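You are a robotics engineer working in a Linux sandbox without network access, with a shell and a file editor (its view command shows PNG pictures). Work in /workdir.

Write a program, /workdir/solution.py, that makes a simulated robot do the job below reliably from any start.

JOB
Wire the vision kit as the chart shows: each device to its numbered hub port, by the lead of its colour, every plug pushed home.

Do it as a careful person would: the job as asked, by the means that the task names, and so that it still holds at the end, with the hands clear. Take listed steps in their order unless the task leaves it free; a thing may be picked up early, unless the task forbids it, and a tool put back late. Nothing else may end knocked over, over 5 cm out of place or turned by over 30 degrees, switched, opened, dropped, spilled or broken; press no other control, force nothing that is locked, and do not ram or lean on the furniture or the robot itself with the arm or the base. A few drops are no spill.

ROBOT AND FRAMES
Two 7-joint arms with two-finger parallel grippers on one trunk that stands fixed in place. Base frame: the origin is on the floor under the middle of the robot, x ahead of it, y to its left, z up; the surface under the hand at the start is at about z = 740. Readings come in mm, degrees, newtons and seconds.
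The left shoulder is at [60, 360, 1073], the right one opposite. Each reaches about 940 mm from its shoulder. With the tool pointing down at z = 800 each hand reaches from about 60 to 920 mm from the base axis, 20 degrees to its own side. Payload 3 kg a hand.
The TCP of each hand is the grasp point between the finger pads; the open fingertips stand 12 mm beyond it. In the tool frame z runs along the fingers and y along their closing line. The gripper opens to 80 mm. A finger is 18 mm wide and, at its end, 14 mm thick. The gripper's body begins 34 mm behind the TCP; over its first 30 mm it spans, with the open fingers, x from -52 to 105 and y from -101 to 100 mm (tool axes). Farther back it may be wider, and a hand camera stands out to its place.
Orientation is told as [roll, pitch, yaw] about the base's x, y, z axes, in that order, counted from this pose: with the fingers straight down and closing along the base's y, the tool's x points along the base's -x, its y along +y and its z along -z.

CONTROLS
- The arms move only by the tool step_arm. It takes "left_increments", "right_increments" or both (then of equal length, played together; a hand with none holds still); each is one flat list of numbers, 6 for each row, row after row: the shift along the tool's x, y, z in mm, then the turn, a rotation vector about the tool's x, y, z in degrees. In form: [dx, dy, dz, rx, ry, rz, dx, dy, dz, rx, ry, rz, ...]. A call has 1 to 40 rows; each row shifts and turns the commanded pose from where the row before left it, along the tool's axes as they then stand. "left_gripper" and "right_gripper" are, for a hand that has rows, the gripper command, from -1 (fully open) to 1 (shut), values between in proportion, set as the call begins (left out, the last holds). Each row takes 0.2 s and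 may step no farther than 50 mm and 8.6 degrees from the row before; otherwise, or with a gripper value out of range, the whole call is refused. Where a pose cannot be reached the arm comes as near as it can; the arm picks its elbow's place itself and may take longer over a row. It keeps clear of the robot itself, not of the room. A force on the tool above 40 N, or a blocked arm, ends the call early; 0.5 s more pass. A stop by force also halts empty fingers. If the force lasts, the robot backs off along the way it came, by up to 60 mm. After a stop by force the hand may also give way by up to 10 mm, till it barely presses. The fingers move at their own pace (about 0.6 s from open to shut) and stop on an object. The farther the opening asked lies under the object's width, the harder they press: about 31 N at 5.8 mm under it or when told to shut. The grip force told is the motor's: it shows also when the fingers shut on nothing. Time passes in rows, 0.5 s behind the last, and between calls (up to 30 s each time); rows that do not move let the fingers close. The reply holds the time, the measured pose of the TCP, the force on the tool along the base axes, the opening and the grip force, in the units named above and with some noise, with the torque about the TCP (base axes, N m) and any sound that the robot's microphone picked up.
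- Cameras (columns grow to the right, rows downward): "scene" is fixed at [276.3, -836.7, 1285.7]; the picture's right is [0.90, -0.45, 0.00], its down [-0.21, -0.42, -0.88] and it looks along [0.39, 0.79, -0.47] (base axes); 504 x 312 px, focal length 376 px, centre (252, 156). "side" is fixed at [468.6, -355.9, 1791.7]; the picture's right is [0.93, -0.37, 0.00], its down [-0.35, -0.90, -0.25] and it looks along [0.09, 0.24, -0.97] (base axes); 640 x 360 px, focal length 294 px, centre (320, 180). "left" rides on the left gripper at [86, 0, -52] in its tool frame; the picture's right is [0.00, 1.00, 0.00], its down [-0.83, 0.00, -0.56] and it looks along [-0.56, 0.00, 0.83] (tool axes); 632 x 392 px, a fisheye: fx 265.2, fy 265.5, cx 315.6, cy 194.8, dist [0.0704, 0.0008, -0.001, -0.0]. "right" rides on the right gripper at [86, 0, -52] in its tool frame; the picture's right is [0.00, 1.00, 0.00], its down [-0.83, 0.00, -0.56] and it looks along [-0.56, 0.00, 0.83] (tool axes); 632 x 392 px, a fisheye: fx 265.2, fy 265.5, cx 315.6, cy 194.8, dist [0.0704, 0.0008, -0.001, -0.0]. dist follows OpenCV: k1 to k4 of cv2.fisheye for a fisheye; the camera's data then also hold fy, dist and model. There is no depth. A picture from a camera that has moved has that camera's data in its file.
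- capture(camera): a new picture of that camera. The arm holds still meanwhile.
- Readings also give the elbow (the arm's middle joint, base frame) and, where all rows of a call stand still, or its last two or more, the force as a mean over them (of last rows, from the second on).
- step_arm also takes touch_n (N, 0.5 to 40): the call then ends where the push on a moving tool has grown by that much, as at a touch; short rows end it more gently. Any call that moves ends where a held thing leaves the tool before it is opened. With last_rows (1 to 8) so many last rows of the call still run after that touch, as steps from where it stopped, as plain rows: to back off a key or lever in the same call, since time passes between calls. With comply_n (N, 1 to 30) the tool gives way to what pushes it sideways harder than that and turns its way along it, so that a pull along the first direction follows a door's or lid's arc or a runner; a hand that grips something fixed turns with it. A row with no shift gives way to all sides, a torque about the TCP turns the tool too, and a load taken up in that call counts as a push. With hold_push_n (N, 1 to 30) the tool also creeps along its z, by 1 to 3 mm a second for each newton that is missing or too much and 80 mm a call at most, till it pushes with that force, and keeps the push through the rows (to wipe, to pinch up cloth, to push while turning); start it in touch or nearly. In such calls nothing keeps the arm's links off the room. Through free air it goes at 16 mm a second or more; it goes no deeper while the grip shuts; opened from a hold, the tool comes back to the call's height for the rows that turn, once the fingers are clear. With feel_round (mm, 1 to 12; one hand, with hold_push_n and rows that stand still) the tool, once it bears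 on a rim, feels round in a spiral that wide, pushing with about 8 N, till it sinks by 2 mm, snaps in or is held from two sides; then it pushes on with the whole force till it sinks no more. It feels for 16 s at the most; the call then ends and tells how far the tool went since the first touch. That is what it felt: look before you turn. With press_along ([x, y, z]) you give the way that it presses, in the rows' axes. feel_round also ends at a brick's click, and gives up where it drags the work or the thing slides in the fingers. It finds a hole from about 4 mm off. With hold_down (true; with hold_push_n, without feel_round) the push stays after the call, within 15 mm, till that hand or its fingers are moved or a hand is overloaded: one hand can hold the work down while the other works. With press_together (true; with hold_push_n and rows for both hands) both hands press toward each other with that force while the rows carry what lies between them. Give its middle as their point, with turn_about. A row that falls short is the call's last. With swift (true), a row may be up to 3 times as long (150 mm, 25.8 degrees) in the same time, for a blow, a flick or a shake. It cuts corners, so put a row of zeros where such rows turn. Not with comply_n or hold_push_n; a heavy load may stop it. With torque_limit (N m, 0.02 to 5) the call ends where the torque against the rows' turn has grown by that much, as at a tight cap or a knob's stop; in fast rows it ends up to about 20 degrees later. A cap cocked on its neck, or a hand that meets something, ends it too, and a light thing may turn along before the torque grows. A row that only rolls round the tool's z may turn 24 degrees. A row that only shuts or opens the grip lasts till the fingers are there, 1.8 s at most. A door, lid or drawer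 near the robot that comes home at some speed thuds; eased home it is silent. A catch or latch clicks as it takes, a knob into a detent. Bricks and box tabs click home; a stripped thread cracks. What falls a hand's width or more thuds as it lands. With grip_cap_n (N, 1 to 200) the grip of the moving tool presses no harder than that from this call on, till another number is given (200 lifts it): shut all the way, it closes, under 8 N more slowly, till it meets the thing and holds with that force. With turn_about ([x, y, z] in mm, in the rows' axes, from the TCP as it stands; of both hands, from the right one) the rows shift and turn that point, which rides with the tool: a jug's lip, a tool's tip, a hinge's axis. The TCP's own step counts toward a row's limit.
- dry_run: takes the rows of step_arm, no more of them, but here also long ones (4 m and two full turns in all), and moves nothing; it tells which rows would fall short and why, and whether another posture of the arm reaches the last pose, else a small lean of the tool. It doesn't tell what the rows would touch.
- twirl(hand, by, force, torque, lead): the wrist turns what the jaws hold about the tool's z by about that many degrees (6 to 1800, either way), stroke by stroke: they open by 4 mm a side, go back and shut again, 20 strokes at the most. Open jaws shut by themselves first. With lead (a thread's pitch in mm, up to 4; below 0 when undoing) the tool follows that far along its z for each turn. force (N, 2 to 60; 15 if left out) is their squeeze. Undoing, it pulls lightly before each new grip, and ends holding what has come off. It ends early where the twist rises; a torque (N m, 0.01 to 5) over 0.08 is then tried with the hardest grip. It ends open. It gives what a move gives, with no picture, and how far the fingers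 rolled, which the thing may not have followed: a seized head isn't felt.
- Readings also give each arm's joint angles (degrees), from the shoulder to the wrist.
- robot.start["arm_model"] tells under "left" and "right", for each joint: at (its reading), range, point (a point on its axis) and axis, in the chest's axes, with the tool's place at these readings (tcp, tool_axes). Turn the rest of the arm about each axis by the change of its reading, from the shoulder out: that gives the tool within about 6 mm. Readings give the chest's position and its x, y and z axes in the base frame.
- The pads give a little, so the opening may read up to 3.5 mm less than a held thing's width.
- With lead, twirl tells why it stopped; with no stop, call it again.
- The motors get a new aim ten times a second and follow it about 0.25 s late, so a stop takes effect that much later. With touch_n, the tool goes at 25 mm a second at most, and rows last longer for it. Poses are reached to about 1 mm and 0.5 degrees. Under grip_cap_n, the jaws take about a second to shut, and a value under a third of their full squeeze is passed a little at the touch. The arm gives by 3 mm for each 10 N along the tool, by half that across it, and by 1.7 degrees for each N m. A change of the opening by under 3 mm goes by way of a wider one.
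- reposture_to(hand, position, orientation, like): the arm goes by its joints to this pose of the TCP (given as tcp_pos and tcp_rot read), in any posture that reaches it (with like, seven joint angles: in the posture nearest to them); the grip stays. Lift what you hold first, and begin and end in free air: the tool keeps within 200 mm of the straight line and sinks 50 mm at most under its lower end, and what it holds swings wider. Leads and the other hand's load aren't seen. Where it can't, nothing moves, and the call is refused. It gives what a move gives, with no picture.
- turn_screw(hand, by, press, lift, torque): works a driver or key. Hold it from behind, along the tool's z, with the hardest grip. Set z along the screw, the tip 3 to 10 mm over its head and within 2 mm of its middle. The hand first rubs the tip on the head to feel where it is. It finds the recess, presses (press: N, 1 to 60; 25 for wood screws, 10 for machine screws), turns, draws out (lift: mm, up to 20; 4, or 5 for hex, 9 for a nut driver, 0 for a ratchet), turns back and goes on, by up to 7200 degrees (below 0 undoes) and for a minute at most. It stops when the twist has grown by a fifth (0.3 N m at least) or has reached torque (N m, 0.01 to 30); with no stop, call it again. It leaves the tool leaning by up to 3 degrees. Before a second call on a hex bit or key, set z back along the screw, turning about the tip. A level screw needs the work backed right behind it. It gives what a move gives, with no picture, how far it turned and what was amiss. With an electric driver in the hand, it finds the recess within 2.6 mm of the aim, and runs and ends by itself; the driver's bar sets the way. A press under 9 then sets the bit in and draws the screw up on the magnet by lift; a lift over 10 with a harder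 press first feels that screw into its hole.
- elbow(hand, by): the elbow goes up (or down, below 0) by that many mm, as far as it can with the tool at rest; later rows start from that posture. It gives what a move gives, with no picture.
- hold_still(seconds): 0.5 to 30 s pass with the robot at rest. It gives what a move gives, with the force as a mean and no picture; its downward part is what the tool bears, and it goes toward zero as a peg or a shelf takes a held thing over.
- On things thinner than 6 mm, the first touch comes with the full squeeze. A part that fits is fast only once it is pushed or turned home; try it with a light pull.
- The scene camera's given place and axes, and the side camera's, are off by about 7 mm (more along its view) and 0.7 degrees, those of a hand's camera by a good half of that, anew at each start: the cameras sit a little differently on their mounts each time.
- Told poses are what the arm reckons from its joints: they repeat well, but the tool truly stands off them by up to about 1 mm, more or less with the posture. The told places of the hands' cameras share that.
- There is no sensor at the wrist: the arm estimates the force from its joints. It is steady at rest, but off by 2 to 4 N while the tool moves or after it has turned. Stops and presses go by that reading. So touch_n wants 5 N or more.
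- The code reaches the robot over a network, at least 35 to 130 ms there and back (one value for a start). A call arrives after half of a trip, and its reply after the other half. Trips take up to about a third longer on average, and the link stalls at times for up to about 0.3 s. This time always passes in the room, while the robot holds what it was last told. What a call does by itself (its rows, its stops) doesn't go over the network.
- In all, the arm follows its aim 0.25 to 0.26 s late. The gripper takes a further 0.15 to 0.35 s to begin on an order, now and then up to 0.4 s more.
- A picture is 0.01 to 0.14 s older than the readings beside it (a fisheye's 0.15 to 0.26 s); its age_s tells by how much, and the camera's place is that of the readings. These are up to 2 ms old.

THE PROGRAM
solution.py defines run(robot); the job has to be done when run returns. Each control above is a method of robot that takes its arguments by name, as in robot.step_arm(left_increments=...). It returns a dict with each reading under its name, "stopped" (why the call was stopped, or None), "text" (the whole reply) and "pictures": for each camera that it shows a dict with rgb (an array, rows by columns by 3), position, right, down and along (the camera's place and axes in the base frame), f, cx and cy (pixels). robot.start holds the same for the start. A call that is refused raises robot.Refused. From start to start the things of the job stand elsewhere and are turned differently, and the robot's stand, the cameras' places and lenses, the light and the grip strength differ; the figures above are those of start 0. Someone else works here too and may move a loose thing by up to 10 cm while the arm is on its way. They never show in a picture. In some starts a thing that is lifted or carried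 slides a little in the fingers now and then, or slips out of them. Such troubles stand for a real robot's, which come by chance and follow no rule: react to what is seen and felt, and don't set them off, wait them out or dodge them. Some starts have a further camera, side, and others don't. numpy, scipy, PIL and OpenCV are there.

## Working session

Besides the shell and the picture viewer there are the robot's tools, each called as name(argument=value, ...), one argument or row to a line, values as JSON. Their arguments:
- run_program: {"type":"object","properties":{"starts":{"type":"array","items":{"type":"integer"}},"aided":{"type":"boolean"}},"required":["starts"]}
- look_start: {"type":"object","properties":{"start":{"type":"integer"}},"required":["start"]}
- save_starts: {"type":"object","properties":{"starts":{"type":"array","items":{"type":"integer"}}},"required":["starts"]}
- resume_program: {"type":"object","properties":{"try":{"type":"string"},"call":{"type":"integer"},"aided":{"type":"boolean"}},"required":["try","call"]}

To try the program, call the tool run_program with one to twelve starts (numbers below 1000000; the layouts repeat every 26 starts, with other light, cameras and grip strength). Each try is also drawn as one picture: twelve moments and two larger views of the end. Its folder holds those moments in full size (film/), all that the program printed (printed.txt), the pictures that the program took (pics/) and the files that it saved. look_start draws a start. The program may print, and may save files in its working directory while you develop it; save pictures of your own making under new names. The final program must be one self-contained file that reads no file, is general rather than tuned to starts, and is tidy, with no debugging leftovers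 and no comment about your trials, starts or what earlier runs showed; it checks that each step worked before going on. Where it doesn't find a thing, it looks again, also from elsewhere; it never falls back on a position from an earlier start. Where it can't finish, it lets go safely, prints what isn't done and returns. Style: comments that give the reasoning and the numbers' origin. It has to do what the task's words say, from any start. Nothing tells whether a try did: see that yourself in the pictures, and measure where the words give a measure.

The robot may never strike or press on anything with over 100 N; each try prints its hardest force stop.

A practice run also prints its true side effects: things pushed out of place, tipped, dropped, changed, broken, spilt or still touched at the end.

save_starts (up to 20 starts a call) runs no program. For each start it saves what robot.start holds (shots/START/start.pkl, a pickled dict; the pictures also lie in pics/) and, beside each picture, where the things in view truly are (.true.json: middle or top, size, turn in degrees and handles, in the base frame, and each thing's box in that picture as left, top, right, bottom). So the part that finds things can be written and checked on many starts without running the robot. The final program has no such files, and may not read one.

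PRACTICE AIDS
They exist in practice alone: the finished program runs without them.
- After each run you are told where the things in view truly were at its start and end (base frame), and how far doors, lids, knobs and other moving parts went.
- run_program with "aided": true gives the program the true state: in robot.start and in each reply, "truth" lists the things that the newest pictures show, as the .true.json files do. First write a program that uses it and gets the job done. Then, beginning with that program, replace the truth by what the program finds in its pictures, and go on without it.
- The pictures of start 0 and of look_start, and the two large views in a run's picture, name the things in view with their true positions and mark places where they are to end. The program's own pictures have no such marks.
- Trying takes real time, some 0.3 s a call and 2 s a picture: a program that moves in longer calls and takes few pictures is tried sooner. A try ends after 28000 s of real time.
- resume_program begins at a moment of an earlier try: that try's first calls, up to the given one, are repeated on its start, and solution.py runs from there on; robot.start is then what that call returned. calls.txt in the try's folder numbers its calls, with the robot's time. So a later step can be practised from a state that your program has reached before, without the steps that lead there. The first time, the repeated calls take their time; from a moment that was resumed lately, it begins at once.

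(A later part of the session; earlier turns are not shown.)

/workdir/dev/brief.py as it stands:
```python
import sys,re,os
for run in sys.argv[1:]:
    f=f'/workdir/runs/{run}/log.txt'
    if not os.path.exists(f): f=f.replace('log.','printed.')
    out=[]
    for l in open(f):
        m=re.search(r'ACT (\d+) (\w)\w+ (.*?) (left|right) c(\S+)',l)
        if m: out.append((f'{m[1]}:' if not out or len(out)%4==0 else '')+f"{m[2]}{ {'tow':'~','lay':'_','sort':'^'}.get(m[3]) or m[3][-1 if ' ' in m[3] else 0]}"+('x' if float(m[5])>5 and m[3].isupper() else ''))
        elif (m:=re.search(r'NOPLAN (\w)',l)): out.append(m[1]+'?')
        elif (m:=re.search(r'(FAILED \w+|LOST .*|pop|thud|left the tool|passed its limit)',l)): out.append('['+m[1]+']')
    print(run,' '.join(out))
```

run_program(
  starts=[618748,703482,960362,6713,70257,879610,969027,440292,115420,964360,723367,282166],
)

```text
start 618748: the program ran to its end; ended at 830 s after 489 calls; force stops 0; side effects: none; picture: runs/048_start618748/film.png
truly, at the start (base frame, mm): yellow lead middle [609.0, -1.0, 743.0]; yellow plug middle [715.0, 50.0, 746.0], turned -76.0 degrees; yellow plug middle [727.0, 3.0, 746.0], turned -76.0 degrees; red lead middle [511.0, 226.0, 740.0]; red plug middle [617.0, 277.0, 746.0], turned -76.0 degrees; red plug middle [629.0, 231.0, 746.0], turned -76.0 degrees; white lead middle [628.0, -172.0, 743.0]; white plug middle [712.0, -89.0, 746.0], turned -57.0 degrees; white plug middle [738.0, -129.0, 746.0], turned -57.0 degrees; green lead middle [689.0, 25.0, 748.0]; green plug middle [734.0, 132.0, 746.0], turned -33.0 degrees; green plug middle [774.0, 106.0, 746.0], turned -33.0 degrees; purple lead middle [629.0, -439.0, 744.0]; purple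 plug middle [734.0, -383.0, 747.0], turned -75.0 degrees; purple plug middle [747.0, -430.0, 746.0], turned -72.0 degrees; blue lead middle [674.0, -377.0, 743.0]
truly, at the end (base frame, mm): yellow lead middle [685.0, 115.0, 769.0]; yellow plug middle [776.0, 240.0, 785.0], turned -90.0 degrees; yellow plug middle [776.0, -15.0, 785.0], turned 133.0 degrees; red lead middle [680.0, 35.0, 764.0]; red plug middle [776.0, 155.0, 785.0], turned -90.0 degrees; red plug middle [776.0, -83.0, 785.0], turned -90.0 degrees; white lead middle [672.0, -24.0, 761.0]; white plug middle [776.0, 70.0, 785.0], turned -90.0 degrees; white plug middle [776.0, -117.0, 785.0], turned -90.0 degrees; green lead middle [676.0, -156.0, 763.0]; green plug middle [776.0, -49.0, 785.0], turned -90.0 degrees; green plug middle [776.0, -270.0, 785.0], turned -90.0 degrees; purple lead middle [674.0, -251.0, 764.0]; purple plug middle [776.0, -151.0, 785.0], turned -90.0 degrees; purple plug middle [776.0, -355.0, 785.0], turned -90.0 degrees; blue lead middle [683.0, -310.0, 768.0]
All twelve plugs are home as the chart shows.

start 703482: the program ran to its end; ended at 718 s after 441 calls; force stops 0; side effects: none; picture: runs/048_start703482/film.png
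truly, at the start (base frame, mm): yellow lead middle [609.0, -1.0, 743.0]; yellow plug middle [715.0, 50.0, 746.0], turned -76.0 degrees; yellow plug middle [727.0, 3.0, 746.0], turned -76.0 degrees; red lead middle [511.0, 226.0, 740.0]; red plug middle [617.0, 277.0, 746.0], turned -76.0 degrees; red plug middle [629.0, 231.0, 746.0], turned -76.0 degrees; white lead middle [628.0, -172.0, 743.0]; white plug middle [712.0, -89.0, 746.0], turned -57.0 degrees; white plug middle [738.0, -129.0, 746.0], turned -57.0 degrees; green lead middle [689.0, 25.0, 748.0]; green plug middle [734.0, 132.0, 746.0], turned -33.0 degrees; green plug middle [774.0, 106.0, 746.0], turned -33.0 degrees; purple lead middle [629.0, -439.0, 744.0]; purple plug middle [734.0, -383.0, 747.0], turned -75.0 degrees; purple plug middle [747.0, -430.0, 746.0], turned -72.0 degrees; blue lead middle [674.0, -377.0, 743.0]
truly, at the end (base frame, mm): yellow lead middle [684.0, 111.0, 766.0]; yellow plug middle [776.0, 240.0, 785.0], turned -89.0 degrees; yellow plug middle [776.0, -15.0, 785.0], turned -90.0 degrees; red lead middle [679.0, 35.0, 765.0]; red plug middle [776.0, 155.0, 785.0], turned -90.0 degrees; red plug middle [776.0, -83.0, 785.0], turned -90.0 degrees; white lead middle [672.0, -24.0, 761.0]; white plug middle [776.0, 70.0, 785.0], turned -90.0 degrees; white plug middle [776.0, -117.0, 785.0], turned -90.0 degrees; green lead middle [676.0, -157.0, 763.0]; green plug middle [776.0, -49.0, 785.0], turned -90.0 degrees; green plug middle [776.0, -270.0, 785.0], turned -90.0 degrees; purple lead middle [674.0, -252.0, 765.0]; purple plug middle [776.0, -151.0, 785.0], turned -90.0 degrees; purple plug middle [776.0, -355.0, 786.0], turned -90.0 degrees; blue lead middle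 [683.0, -310.0, 768.0]
All twelve plugs are home as the chart shows.

start 960362: the program ran to its end; ended at 761 s after 446 calls; force stops 0; side effects: none; picture: runs/048_start960362/film.png
truly, at the start (base frame, mm): yellow lead middle [609.0, -1.0, 743.0]; yellow plug middle [715.0, 50.0, 746.0], turned -76.0 degrees; yellow plug middle [727.0, 3.0, 746.0], turned -76.0 degrees; red lead middle [511.0, 226.0, 740.0]; red plug middle [617.0, 277.0, 746.0], turned -76.0 degrees; red plug middle [629.0, 231.0, 746.0], turned -76.0 degrees; white lead middle [628.0, -172.0, 743.0]; white plug middle [712.0, -89.0, 746.0], turned -57.0 degrees; white plug middle [738.0, -129.0, 746.0], turned -57.0 degrees; green lead middle [689.0, 25.0, 748.0]; green plug middle [734.0, 132.0, 746.0], turned -33.0 degrees; green plug middle [774.0, 106.0, 746.0], turned -33.0 degrees; purple lead middle [629.0, -439.0, 744.0]; purple plug middle [734.0, -383.0, 747.0], turned -75.0 degrees; purple plug middle [747.0, -430.0, 746.0], turned -72.0 degrees; blue lead middle [674.0, -377.0, 743.0]
truly, at the end (base frame, mm): yellow lead middle [684.0, 110.0, 765.0]; yellow plug middle [776.0, 240.0, 785.0], turned -90.0 degrees; yellow plug middle [776.0, -15.0, 785.0], turned -89.0 degrees; red lead middle [679.0, 35.0, 765.0]; red plug middle [776.0, 155.0, 785.0], turned -90.0 degrees; red plug middle [776.0, -83.0, 785.0], turned -90.0 degrees; white lead middle [672.0, -24.0, 761.0]; white plug middle [776.0, 70.0, 785.0], turned -90.0 degrees; white plug middle [776.0, -117.0, 785.0], turned -90.0 degrees; green lead middle [677.0, -156.0, 763.0]; green plug middle [775.0, -49.0, 786.0], turned -90.0 degrees; green plug middle [776.0, -270.0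, 785.0], turned -90.0 degrees; purple lead middle [692.0, -254.0, 769.0]; purple plug middle [776.0, -355.0, 785.0], turned -91.0 degrees; purple plug middle [775.0, -151.0, 786.0], turned -89.0 degrees; blue lead middle [683.0, -310.0, 768.0]
All twelve plugs are home as the chart shows.

start 6713: the program ran to its end; ended at 746 s after 445 calls; force stops 0; side effects: none; picture: runs/048_start6713/film.png
truly, at the start (base frame, mm): yellow lead middle [603.0, 30.0, 743.0]; yellow plug middle [713.0, 72.0, 746.0], turned -81.0 degrees; yellow plug middle [720.0, 24.0, 746.0], turned -81.0 degrees; red lead middle [591.0, 174.0, 743.0]; red plug middle [627.0, 287.0, 746.0], turned -30.0 degrees; red plug middle [669.0, 263.0, 746.0], turned -30.0 degrees; white lead middle [648.0, -145.0, 743.0]; white plug middle [720.0, -52.0, 746.0], turned -50.0 degrees; white plug middle [751.0, -88.0, 746.0], turned -50.0 degrees; green lead middle [658.0, 65.0, 746.0]; green plug middle [699.0, 173.0, 746.0], turned -27.0 degrees; green plug middle [742.0, 151.0, 746.0], turned -27.0 degrees; purple lead middle [591.0, -384.0, 743.0]; purple plug middle [689.0, -317.0, 747.0], turned -66.0 degrees; purple plug middle [707.0, -361.0, 746.0], turned -68.0 degrees; blue lead middle [676.0, -268.0, 743.0]
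truly, at the end (base frame, mm): yellow lead middle [684.0, 162.0, 766.0]; yellow plug middle [776.0, 290.0, 786.0], turned -90.0 degrees; yellow plug middle [776.0, 35.0, 785.0], turned -90.0 degrees; red lead middle [679.0, 84.0, 765.0]; red plug middle [776.0, 205.0, 785.0], turned -89.0 degrees; red plug middle [776.0, -33.0, 785.0], turned -90.0 degrees; white lead middle [672.0, 26.0, 761.0]; white plug middle [776.0, 120.0, 785.0], turned -89.0 degrees; white plug middle [776.0, -67.0, 785.0], turned -90.0 degrees; green lead middle [677.0, -105.0, 764.0]; green plug middle [776.0, 1.0, 785.0], turned -89.0 degrees; green plug middle [776.0, -220.0, 785.0], turned -90.0 degrees; purple lead middle [674.0, -202.0, 764.0]; purple plug middle [776.0, -101.0, 785.0], turned -90.0 degrees; purple plug middle [776.0, -305.0, 785.0], turned -90.0 degrees; blue lead middle [683.0, -260.0, 768.0]
All twelve plugs are home as the chart shows.

start 70257: the program ran to its end; ended at 688 s after 414 calls; force stops 0; side effects: none; picture: runs/048_start70257/film.png
truly, at the start (base frame, mm): yellow lead middle [603.0, 30.0, 743.0]; yellow plug middle [713.0, 72.0, 746.0], turned -81.0 degrees; yellow plug middle [720.0, 24.0, 746.0], turned -81.0 degrees; red lead middle [591.0, 174.0, 743.0]; red plug middle [627.0, 287.0, 746.0], turned -30.0 degrees; red plug middle [669.0, 263.0, 746.0], turned -30.0 degrees; white lead middle [648.0, -145.0, 743.0]; white plug middle [720.0, -52.0, 746.0], turned -50.0 degrees; white plug middle [751.0, -88.0, 746.0], turned -50.0 degrees; green lead middle [658.0, 65.0, 746.0]; green plug middle [699.0, 173.0, 746.0], turned -27.0 degrees; green plug middle [742.0, 151.0, 746.0], turned -27.0 degrees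; purple lead middle [591.0, -384.0, 743.0]; purple plug middle [689.0, -317.0, 747.0], turned -66.0 degrees; purple plug middle [707.0, -361.0, 746.0], turned -68.0 degrees; blue lead middle [676.0, -268.0, 743.0]
truly, at the end (base frame, mm): yellow lead middle [683.0, 162.0, 766.0]; yellow plug middle [776.0, 290.0, 785.0], turned -90.0 degrees; yellow plug middle [776.0, 35.0, 785.0], turned -90.0 degrees; red lead middle [679.0, 86.0, 765.0]; red plug middle [776.0, 205.0, 785.0], turned -90.0 degrees; red plug middle [776.0, -33.0, 785.0], turned -90.0 degrees; white lead middle [672.0, 25.0, 761.0]; white plug middle [776.0, 120.0, 785.0], turned -90.0 degrees; white plug middle [776.0, -67.0, 785.0], turned -90.0 degrees; green lead middle [678.0, -105.0, 764.0]; green plug middle [776.0, 1.0, 785.0], turned -76.0 degrees; green plug middle [776.0, -220.0, 785.0], turned -90.0 degrees; purple lead middle [674.0, -202.0, 763.0]; purple plug middle [776.0, -101.0, 785.0], turned -90.0 degrees; purple plug middle [776.0, -305.0, 785.0], turned -90.0 degrees; blue lead middle [683.0, -261.0, 768.0]
All twelve plugs are home as the chart shows.

start 879610: the program ran to its end; ended at 857 s after 491 calls; force stops 0; side effects: none; picture: runs/048_start879610/film.png
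truly, at the start (base frame, mm): yellow lead middle [624.0, -43.0, 743.0]; yellow plug middle [687.0, 56.0, 746.0], turned -45.0 degrees; yellow plug middle [722.0, 22.0, 746.0], turned -45.0 degrees; red lead middle [709.0, 179.0, 743.0]; red plug middle [733.0, 295.0, 746.0], turned -23.0 degrees; red plug middle [777.0, 275.0, 746.0], turned -23.0 degrees; white lead middle [630.0, -153.0, 743.0]; white plug middle [688.0, -51.0, 746.0], turned -42.0 degrees; white plug middle [724.0, -83.0, 746.0], turned -42.0 degrees; green lead middle [646.0, 134.0, 744.0]; green plug middle [759.0, 162.0, 747.0], turned -88.0 degrees; green plug middle [764.0, 115.0, 747.0], turned -89.0 degrees; purple lead middle [644.0, -284.0, 744.0]; purple plug middle [759.0, -252.0, 747.0], turned -86.0 degrees; purple plug middle [759.0, -301.0, 746.0], turned -85.0 degrees; blue lead middle [664.0, -257.0, 744.0]
truly, at the end (base frame, mm): yellow lead middle [684.0, 161.0, 765.0]; yellow plug middle [776.0, 290.0, 785.0], turned -91.0 degrees; yellow plug middle [776.0, 35.0, 785.0], turned -90.0 degrees; red lead middle [679.0, 87.0, 764.0]; red plug middle [776.0, 205.0, 785.0], turned -89.0 degrees; red plug middle [776.0, -33.0, 785.0], turned -90.0 degrees; white lead middle [672.0, 24.0, 761.0]; white plug middle [776.0, 120.0, 785.0], turned -89.0 degrees; white plug middle [776.0, -67.0, 785.0], turned -90.0 degrees; green lead middle [677.0, -108.0, 763.0]; green plug middle [776.0, 1.0, 785.0], turned -90.0 degrees; green plug middle [776.0, -220.0, 785.0], turned -90.0 degrees; purple lead middle [674.0, -203.0, 763.0]; purple plug middle [776.0, -101.0, 785.0], turned -90.0 degrees; purple plug middle [776.0, -305.0, 785.0], turned -90.0 degrees; blue lead middle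 [683.0, -261.0, 768.0]
All twelve plugs are home as the chart shows.

start 969027: the program ran to its end; ended at 756 s after 427 calls; force stops 0; side effects: none; picture: runs/048_start969027/film.png
truly, at the start (base frame, mm): yellow lead middle [606.0, 7.0, 743.0]; yellow plug middle [697.0, 82.0, 746.0], turned -62.0 degrees; yellow plug middle [719.0, 39.0, 746.0], turned -62.0 degrees; red lead middle [506.0, 278.0, 739.0]; red plug middle [615.0, 323.0, 746.0], turned -80.0 degrees; red plug middle [623.0, 275.0, 746.0], turned -80.0 degrees; white lead middle [624.0, -125.0, 743.0]; white plug middle [708.0, -42.0, 746.0], turned -57.0 degrees; white plug middle [734.0, -82.0, 746.0], turned -57.0 degrees; green lead middle [640.0, 84.0, 743.0]; green plug middle [705.0, 170.0, 746.0], turned -31.0 degrees; green plug middle [745.0, 144.0, 746.0], turned -31.0 degrees; purple lead middle [601.0, -374.0, 743.0]; purple plug middle [698.0, -307.0, 746.0], turned -67.0 degrees; purple plug middle [717.0, -352.0, 746.0], turned -67.0 degrees; blue lead middle [656.0, -288.0, 743.0]
truly, at the end (base frame, mm): yellow lead middle [684.0, 161.0, 764.0]; yellow plug middle [776.0, 290.0, 785.0], turned -90.0 degrees; yellow plug middle [776.0, 35.0, 785.0], turned -90.0 degrees; red lead middle [679.0, 85.0, 764.0]; red plug middle [776.0, 205.0, 785.0], turned -90.0 degrees; red plug middle [776.0, -33.0, 785.0], turned -90.0 degrees; white lead middle [672.0, 24.0, 760.0]; white plug middle [776.0, 120.0, 785.0], turned -90.0 degrees; white plug middle [776.0, -67.0, 785.0], turned -90.0 degrees; green lead middle [678.0, -100.0, 763.0]; green plug middle [776.0, 1.0, 785.0], turned -89.0 degrees; green plug middle [776.0, -220.0, 785.0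], turned -90.0 degrees; purple lead middle [674.0, -202.0, 764.0]; purple plug middle [776.0, -101.0, 785.0], turned -90.0 degrees; purple plug middle [776.0, -305.0, 785.0], turned -90.0 degrees; blue lead middle [683.0, -260.0, 768.0]
All twelve plugs are home as the chart shows.

start 440292: the program ran to its end; ended at 710 s after 413 calls; force stops 0; side effects: none; picture: runs/048_start440292/film.png
truly, at the start (base frame, mm): yellow lead middle [649.0, -5.0, 743.0]; yellow plug middle [720.0, 89.0, 746.0], turned -49.0 degrees; yellow plug middle [751.0, 53.0, 746.0], turned -49.0 degrees; red lead middle [591.0, 283.0, 743.0]; red plug middle [683.0, 357.0, 746.0], turned -63.0 degrees; red plug middle [705.0, 314.0, 746.0], turned -63.0 degrees; white lead middle [610.0, -164.0, 743.0]; white plug middle [678.0, -67.0, 746.0], turned -47.0 degrees; white plug middle [711.0, -102.0, 746.0], turned -47.0 degrees; green lead middle [653.0, 135.0, 743.0]; green plug middle [732.0, 223.0, 746.0], turned -54.0 degrees; green plug middle [761.0, 184.0, 746.0], turned -54.0 degrees; purple lead middle [631.0, -328.0, 744.0]; purple plug middle [746.0, -290.0, 746.0], turned -79.0 degrees; purple plug middle [741.0, -322.0, 746.0], turned -74.0 degrees; blue lead middle [623.0, -283.0, 744.0]
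truly, at the end (base frame, mm): yellow lead middle [684.0, 162.0, 766.0]; yellow plug middle [776.0, 290.0, 786.0], turned -90.0 degrees; yellow plug middle [776.0, 35.0, 785.0], turned -90.0 degrees; red lead middle [679.0, 85.0, 765.0]; red plug middle [776.0, 205.0, 785.0], turned -90.0 degrees; red plug middle [776.0, -33.0, 785.0], turned -90.0 degrees; white lead middle [672.0, 26.0, 761.0]; white plug middle [776.0, 120.0, 785.0], turned -90.0 degrees; white plug middle [776.0, -67.0, 785.0], turned -90.0 degrees; green lead middle [677.0, -108.0, 763.0]; green plug middle [776.0, 1.0, 785.0], turned -90.0 degrees; green plug middle [776.0, -220.0, 785.0], turned -90.0 degrees; purple lead middle [674.0, -199.0, 763.0]; purple plug middle [776.0, -101.0, 785.0], turned -90.0 degrees; purple plug middle [776.0, -305.0, 785.0], turned -90.0 degrees; blue lead middle [683.0, -261.0, 768.0]
All twelve plugs are home as the chart shows.

start 115420: the program ran to its end; ended at 951 s after 550 calls; force stops 0; side effects: none; picture: runs/048_start115420/film.png
truly, at the start (base frame, mm): yellow lead middle [593.0, -36.0, 744.0]; yellow plug middle [672.0, 55.0, 746.0], turned -53.0 degrees; yellow plug middle [701.0, 10.0, 747.0], turned -54.0 degrees; red lead middle [482.0, 238.0, 733.0]; red plug middle [593.0, 275.0, 746.0], turned -83.0 degrees; red plug middle [598.0, 227.0, 747.0], turned -83.0 degrees; white lead middle [617.0, -107.0, 743.0]; white plug middle [719.0, -46.0, 747.0], turned -68.0 degrees; white plug middle [733.0, -91.0, 746.0], turned -71.0 degrees; green lead middle [691.0, 8.0, 743.0]; green plug middle [725.0, 121.0, 746.0], turned -28.0 degrees; green plug middle [767.0, 98.0, 746.0], turned -28.0 degrees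; purple lead middle [590.0, -321.0, 743.0]; purple plug middle [700.0, -279.0, 747.0], turned -78.0 degrees; purple plug middle [708.0, -326.0, 746.0], turned -78.0 degrees; blue lead middle [648.0, -267.0, 744.0]
truly, at the end (base frame, mm): yellow lead middle [684.0, 161.0, 766.0]; yellow plug middle [776.0, 290.0, 785.0], turned -90.0 degrees; yellow plug middle [776.0, 35.0, 785.0], turned -90.0 degrees; red lead middle [679.0, 85.0, 766.0]; red plug middle [776.0, 205.0, 785.0], turned -90.0 degrees; red plug middle [776.0, -33.0, 785.0], turned -90.0 degrees; white lead middle [672.0, 25.0, 761.0]; white plug middle [776.0, 120.0, 785.0], turned -90.0 degrees; white plug middle [776.0, -67.0, 785.0], turned -90.0 degrees; green lead middle [682.0, -106.0, 765.0]; green plug middle [776.0, -220.0, 785.0], turned 93.0 degrees; green plug middle [776.0, 1.0, 785.0], turned 90.0 degrees; purple lead middle [674.0, -202.0, 763.0]; purple plug middle [776.0, -101.0, 785.0], turned -90.0 degrees; purple plug middle [776.0, -305.0, 785.0], turned -90.0 degrees; blue lead middle [683.0, -259.0, 768.0]
All twelve plugs are home as the chart shows.

start 964360: the program ran to its end; ended at 1061 s after 652 calls; force stops 0; side effects: none; picture: runs/048_start964360/film.png
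truly, at the start (base frame, mm): yellow lead middle [673.0, -33.0, 743.0]; yellow plug middle [706.0, 80.0, 746.0], turned -28.0 degrees; yellow plug middle [748.0, 58.0, 746.0], turned -28.0 degrees; red lead middle [735.0, 301.0, 758.0]; red plug middle [811.0, 383.0, 746.0], turned -58.0 degrees; red plug middle [837.0, 342.0, 747.0], turned -58.0 degrees; white lead middle [630.0, -135.0, 744.0]; white plug middle [712.0, -51.0, 747.0], turned -56.0 degrees; white plug middle [740.0, -91.0, 746.0], turned -56.0 degrees; green lead middle [670.0, 83.0, 743.0]; green plug middle [713.0, 190.0, 746.0], turned -29.0 degrees; green plug middle [755.0, 167.0, 746.0], turned -29.0 degrees; purple lead middle [651.0, -362.0, 744.0]; purple plug middle [760.0, -316.0, 747.0], turned -75.0 degrees; purple plug middle [767.0, -357.0, 746.0], turned -76.0 degrees; blue lead middle [663.0, -315.0, 744.0]
truly, at the end (base frame, mm): yellow lead middle [681.0, 161.0, 777.0]; yellow plug middle [776.0, 290.0, 785.0], turned -90.0 degrees; yellow plug middle [776.0, 35.0, 785.0], turned -90.0 degrees; red lead middle [681.0, 82.0, 768.0]; red plug middle [776.0, 205.0, 785.0], turned -90.0 degrees; red plug middle [776.0, -33.0, 785.0], turned -90.0 degrees; white lead middle [680.0, 52.0, 769.0]; white plug middle [776.0, 120.0, 785.0], turned 161.0 degrees; white plug middle [776.0, -67.0, 785.0], turned -74.0 degrees; green lead middle [689.0, -114.0, 759.0]; green plug middle [776.0, 1.0, 785.0], turned -90.0 degrees; green plug middle [776.0, -220.0, 786.0], turned 90.0 degrees; purple lead middle [674.0, -203.0, 762.0]; purple plug middle [776.0, -101.0, 785.0], turned -90.0 degrees; purple plug middle [776.0, -305.0, 785.0], turned -90.0 degrees; blue lead middle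 [683.0, -261.0, 767.0]
All twelve plugs are home as the chart shows.

start 723367: the program ran to its end; ended at 780 s after 464 calls; force stops 0; side effects: none; picture: runs/048_start723367/film.png
truly, at the start (base frame, mm): yellow lead middle [627.0, -40.0, 743.0]; yellow plug middle [698.0, 55.0, 746.0], turned -47.0 degrees; yellow plug middle [729.0, 17.0, 746.0], turned -49.0 degrees; red lead middle [634.0, 263.0, 743.0]; red plug middle [747.0, 299.0, 746.0], turned -84.0 degrees; red plug middle [752.0, 252.0, 746.0], turned -84.0 degrees; white lead middle [634.0, -171.0, 757.0]; white plug middle [704.0, -79.0, 747.0], turned -129.0 degrees; white plug middle [724.0, -103.0, 746.0], turned 6.0 degrees; green lead middle [600.0, 101.0, 743.0]; green plug middle [682.0, 186.0, 746.0], turned -56.0 degrees; green plug middle [709.0, 146.0, 746.0], turned -56.0 degrees; purple lead middle [669.0, -422.0, 743.0]; purple plug middle [676.0, -304.0, 746.0], turned -15.0 degrees; purple plug middle [723.0, -316.0, 746.0], turned -15.0 degrees; blue lead middle [665.0, -279.0, 743.0]
truly, at the end (base frame, mm): yellow lead middle [684.0, 162.0, 766.0]; yellow plug middle [776.0, 290.0, 786.0], turned -89.0 degrees; yellow plug middle [776.0, 35.0, 785.0], turned -90.0 degrees; red lead middle [679.0, 86.0, 764.0]; red plug middle [776.0, 205.0, 785.0], turned -89.0 degrees; red plug middle [775.0, -33.0, 785.0], turned -89.0 degrees; white lead middle [673.0, 27.0, 761.0]; white plug middle [776.0, 120.0, 785.0], turned -90.0 degrees; white plug middle [775.0, -67.0, 785.0], turned -91.0 degrees; green lead middle [677.0, -109.0, 762.0]; green plug middle [776.0, 1.0, 785.0], turned -90.0 degrees; green plug middle [776.0, -220.0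, 785.0], turned -91.0 degrees; purple lead middle [674.0, -203.0, 763.0]; purple plug middle [776.0, -101.0, 785.0], turned -90.0 degrees; purple plug middle [776.0, -305.0, 785.0], turned -90.0 degrees; blue lead middle [686.0, -256.0, 771.0]
All twelve plugs are home as the chart shows.

start 282166: the program ran to its end; ended at 838 s after 504 calls; force stops 0; side effects: none; picture: runs/048_start282166/film.png
truly, at the start (base frame, mm): yellow lead middle [638.0, -19.0, 743.0]; yellow plug middle [698.0, 82.0, 746.0], turned -42.0 degrees; yellow plug middle [734.0, 49.0, 746.0], turned -42.0 degrees; red lead middle [655.0, 191.0, 743.0]; red plug middle [693.0, 304.0, 746.0], turned -30.0 degrees; red plug middle [733.0, 277.0, 746.0], turned -30.0 degrees; white lead middle [602.0, -122.0, 743.0]; white plug middle [697.0, -52.0, 746.0], turned -63.0 degrees; white plug middle [717.0, -95.0, 746.0], turned -66.0 degrees; green lead middle [654.0, 105.0, 744.0]; green plug middle [729.0, 192.0, 746.0], turned -51.0 degrees; green plug middle [751.0, 172.0, 746.0], turned -47.0 degrees; purple lead middle [671.0, -427.0, 744.0]; purple plug middle [682.0, -309.0, 747.0], turned -17.0 degrees; purple plug middle [740.0, -328.0, 746.0], turned -24.0 degrees; blue lead middle [670.0, -329.0, 743.0]
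truly, at the end (base frame, mm): yellow lead middle [684.0, 162.0, 766.0]; yellow plug middle [776.0, 290.0, 785.0], turned -90.0 degrees; yellow plug middle [776.0, 35.0, 785.0], turned -90.0 degrees; red lead middle [679.0, 85.0, 765.0]; red plug middle [776.0, 205.0, 785.0], turned -90.0 degrees; red plug middle [776.0, -33.0, 785.0], turned -90.0 degrees; white lead middle [672.0, 26.0, 761.0]; white plug middle [776.0, 120.0, 785.0], turned -90.0 degrees; white plug middle [776.0, -67.0, 785.0], turned -90.0 degrees; green lead middle [677.0, -109.0, 763.0]; green plug middle [776.0, 1.0, 785.0], turned -90.0 degrees; green plug middle [776.0, -220.0, 785.0], turned -90.0 degrees; purple lead middle [675.0, -200.0, 762.0]; purple plug middle [776.0, -101.0, 785.0], turned -90.0 degrees; purple plug middle [776.0, -305.0, 785.0], turned -90.0 degrees; blue lead middle [683.0, -260.0, 767.0]
All twelve plugs are home as the chart shows.
```

```bash
cd /workdir/dev; python3 brief.py $(cd ../runs; ls -d 048_*); grep -h -B1 'FAILED edge' ../runs/048_*/log.txt
```

```text
048_start115420 61:p^ b^ b? y^ y? w4 wI g~ 222:g~ g2 [FAILED push] g2 296:g_ gO p5 pE 373:r3 rC b^ b6 470:bB y1 yA
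048_start282166 61:b^ b? y^ y? 136:wI w4 g~ g~ 222:g^ g2 gO b^ 309:p5 pE r3x rC 400:b6 bB y1 yA
048_start440292 55:p^ b^ y^ y? b? wI w4 g2x 215:gO p5 pE r3 298:rC y1 yA b6 373:bB
048_start618748 61:b^ b? y^ [left the tool] 131:y^ y? wI w4 201:g~ [FAILED take] g2x gO 281:p^ p5 pE r3 367:rC y1 yA b6 449:bB
048_start6713 61:b^ b? y^ y? 133:wI g^ w4 g^ 228:g2 gO p5 pE 299:r3 rC y1 yA 382:b6 bB
048_start70257 61:b^ b? y^ y? 133:wI w4 g~ g2 218:gO p5 pE r3 293:rC y1 yA b6 374:bB
048_start703482 55:b^ b? y^ y? 129:wI w4 g2x gO 210:p~ p^ p5 pE 296:r3 rC b6 bB 378:y1 yA
048_start723367 55:b^ y^ y? b? 137:w^ w4 wI g2 224:gO p5 pE r3 299:r~ r!x [pop] rC 359:y1 yA b6 bB
048_start879610 61:p^ b^ y^ y? b? wI w4 r^ 219:g~ g2 gO p5 305:pE r3 r_ rC 387:y1 yA b6 bB
048_start960362 61:b^ b? y^ y? 134:wI w4 g2x gO 232:p^ p5 pE r3 322:rC b6 bB y1 407:yA
048_start964360 61:b^ b? y^ y? 136:wI w4 g2x gO 216:p5 pE [FAILED take] pEx [FAILED take] p~ pE r^ [FAILED edge] r~ r3 r~ 388:r_ [pop] [LOST INFEED] wI 504:r!x [pop] rC b6 571:bB y1 yA
048_start969027 61:b^ b? y^ y? 136:wI w4 g2 gO 229:p5 pE r3 r_ 306:rC b6 bB y1 388:yA
[310 510s]     inward 3560 1704
[310 510s] FAILED edge
```

```bash
cd /workdir/dev; cat build.sh; ls; ls ../runs | tail -15; python3 brief.py ../runs/048_start964360 2>&1 | tail -60
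```

```text
#!/bin/bash
# usage: build.sh [final | extra.py]
cd /workdir
if [ "$1" = final ]; then cat dev/src/*.py | grep -v '#DEV$' > solution.py
else cat dev/src/*.py $1 dev/devtail.py > solution.py; cat dev/src/*.py $1 dev/devtail.py > dev/sol.py; fi
python3 -m py_compile solution.py
acts.py
ba0.py
base0.py
brief.py
build.sh
cal
calib.py
cam.py
col.py
data.py
devtail.py
draw.py
e1.py
e2.py
e3.py
e34.py
e34b.py
e36.py
e37.py
e39.py
e39b.py
e39c.py
e39d.py
e4.py
e5.py
e6.py
ed.py
ends.py
fin.py
final_038.py
inhand.py
lands.py
m2.py
meas.py
mont.py
nums.py
pic.py
replay.py
s_cover.py
s_push.py
s_under.py
sh.py
sol.py
sorts.py
src
src_011
src_012
src_013
src_015
src_016
src_031
src_033
src_035
src_037
t_a.py
t_aside.py
t_at.py
t_chart.py
t_edge.py
t_fin.py
t_hook.py
t_kit.py
t_leads.py
t_left.py
t_move.py
t_noise.py
t_order.py
t_pad.py
t_pad2.py
t_plan.py
t_top.py
top.py
twins.py
x1.py
xr.py
xr2.py
xr3.py
xr_base.py
045_start85150
046_start610381
047_start103172
048_start115420
048_start282166
048_start440292
048_start618748
048_start6713
048_start70257
048_start703482
048_start723367
048_start879610
048_start960362
048_start964360
048_start969027
../runs/048_start964360 61:b^ b? y^ y? 136:wI w4 g2x gO 216:p5 pE [FAILED take] pEx [FAILED take] p~ pE r^ [FAILED edge] r~ r3 r~ 388:r_ [pop] [LOST INFEED] wI 504:r!x [pop] rC b6 571:bB y1 yA
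```

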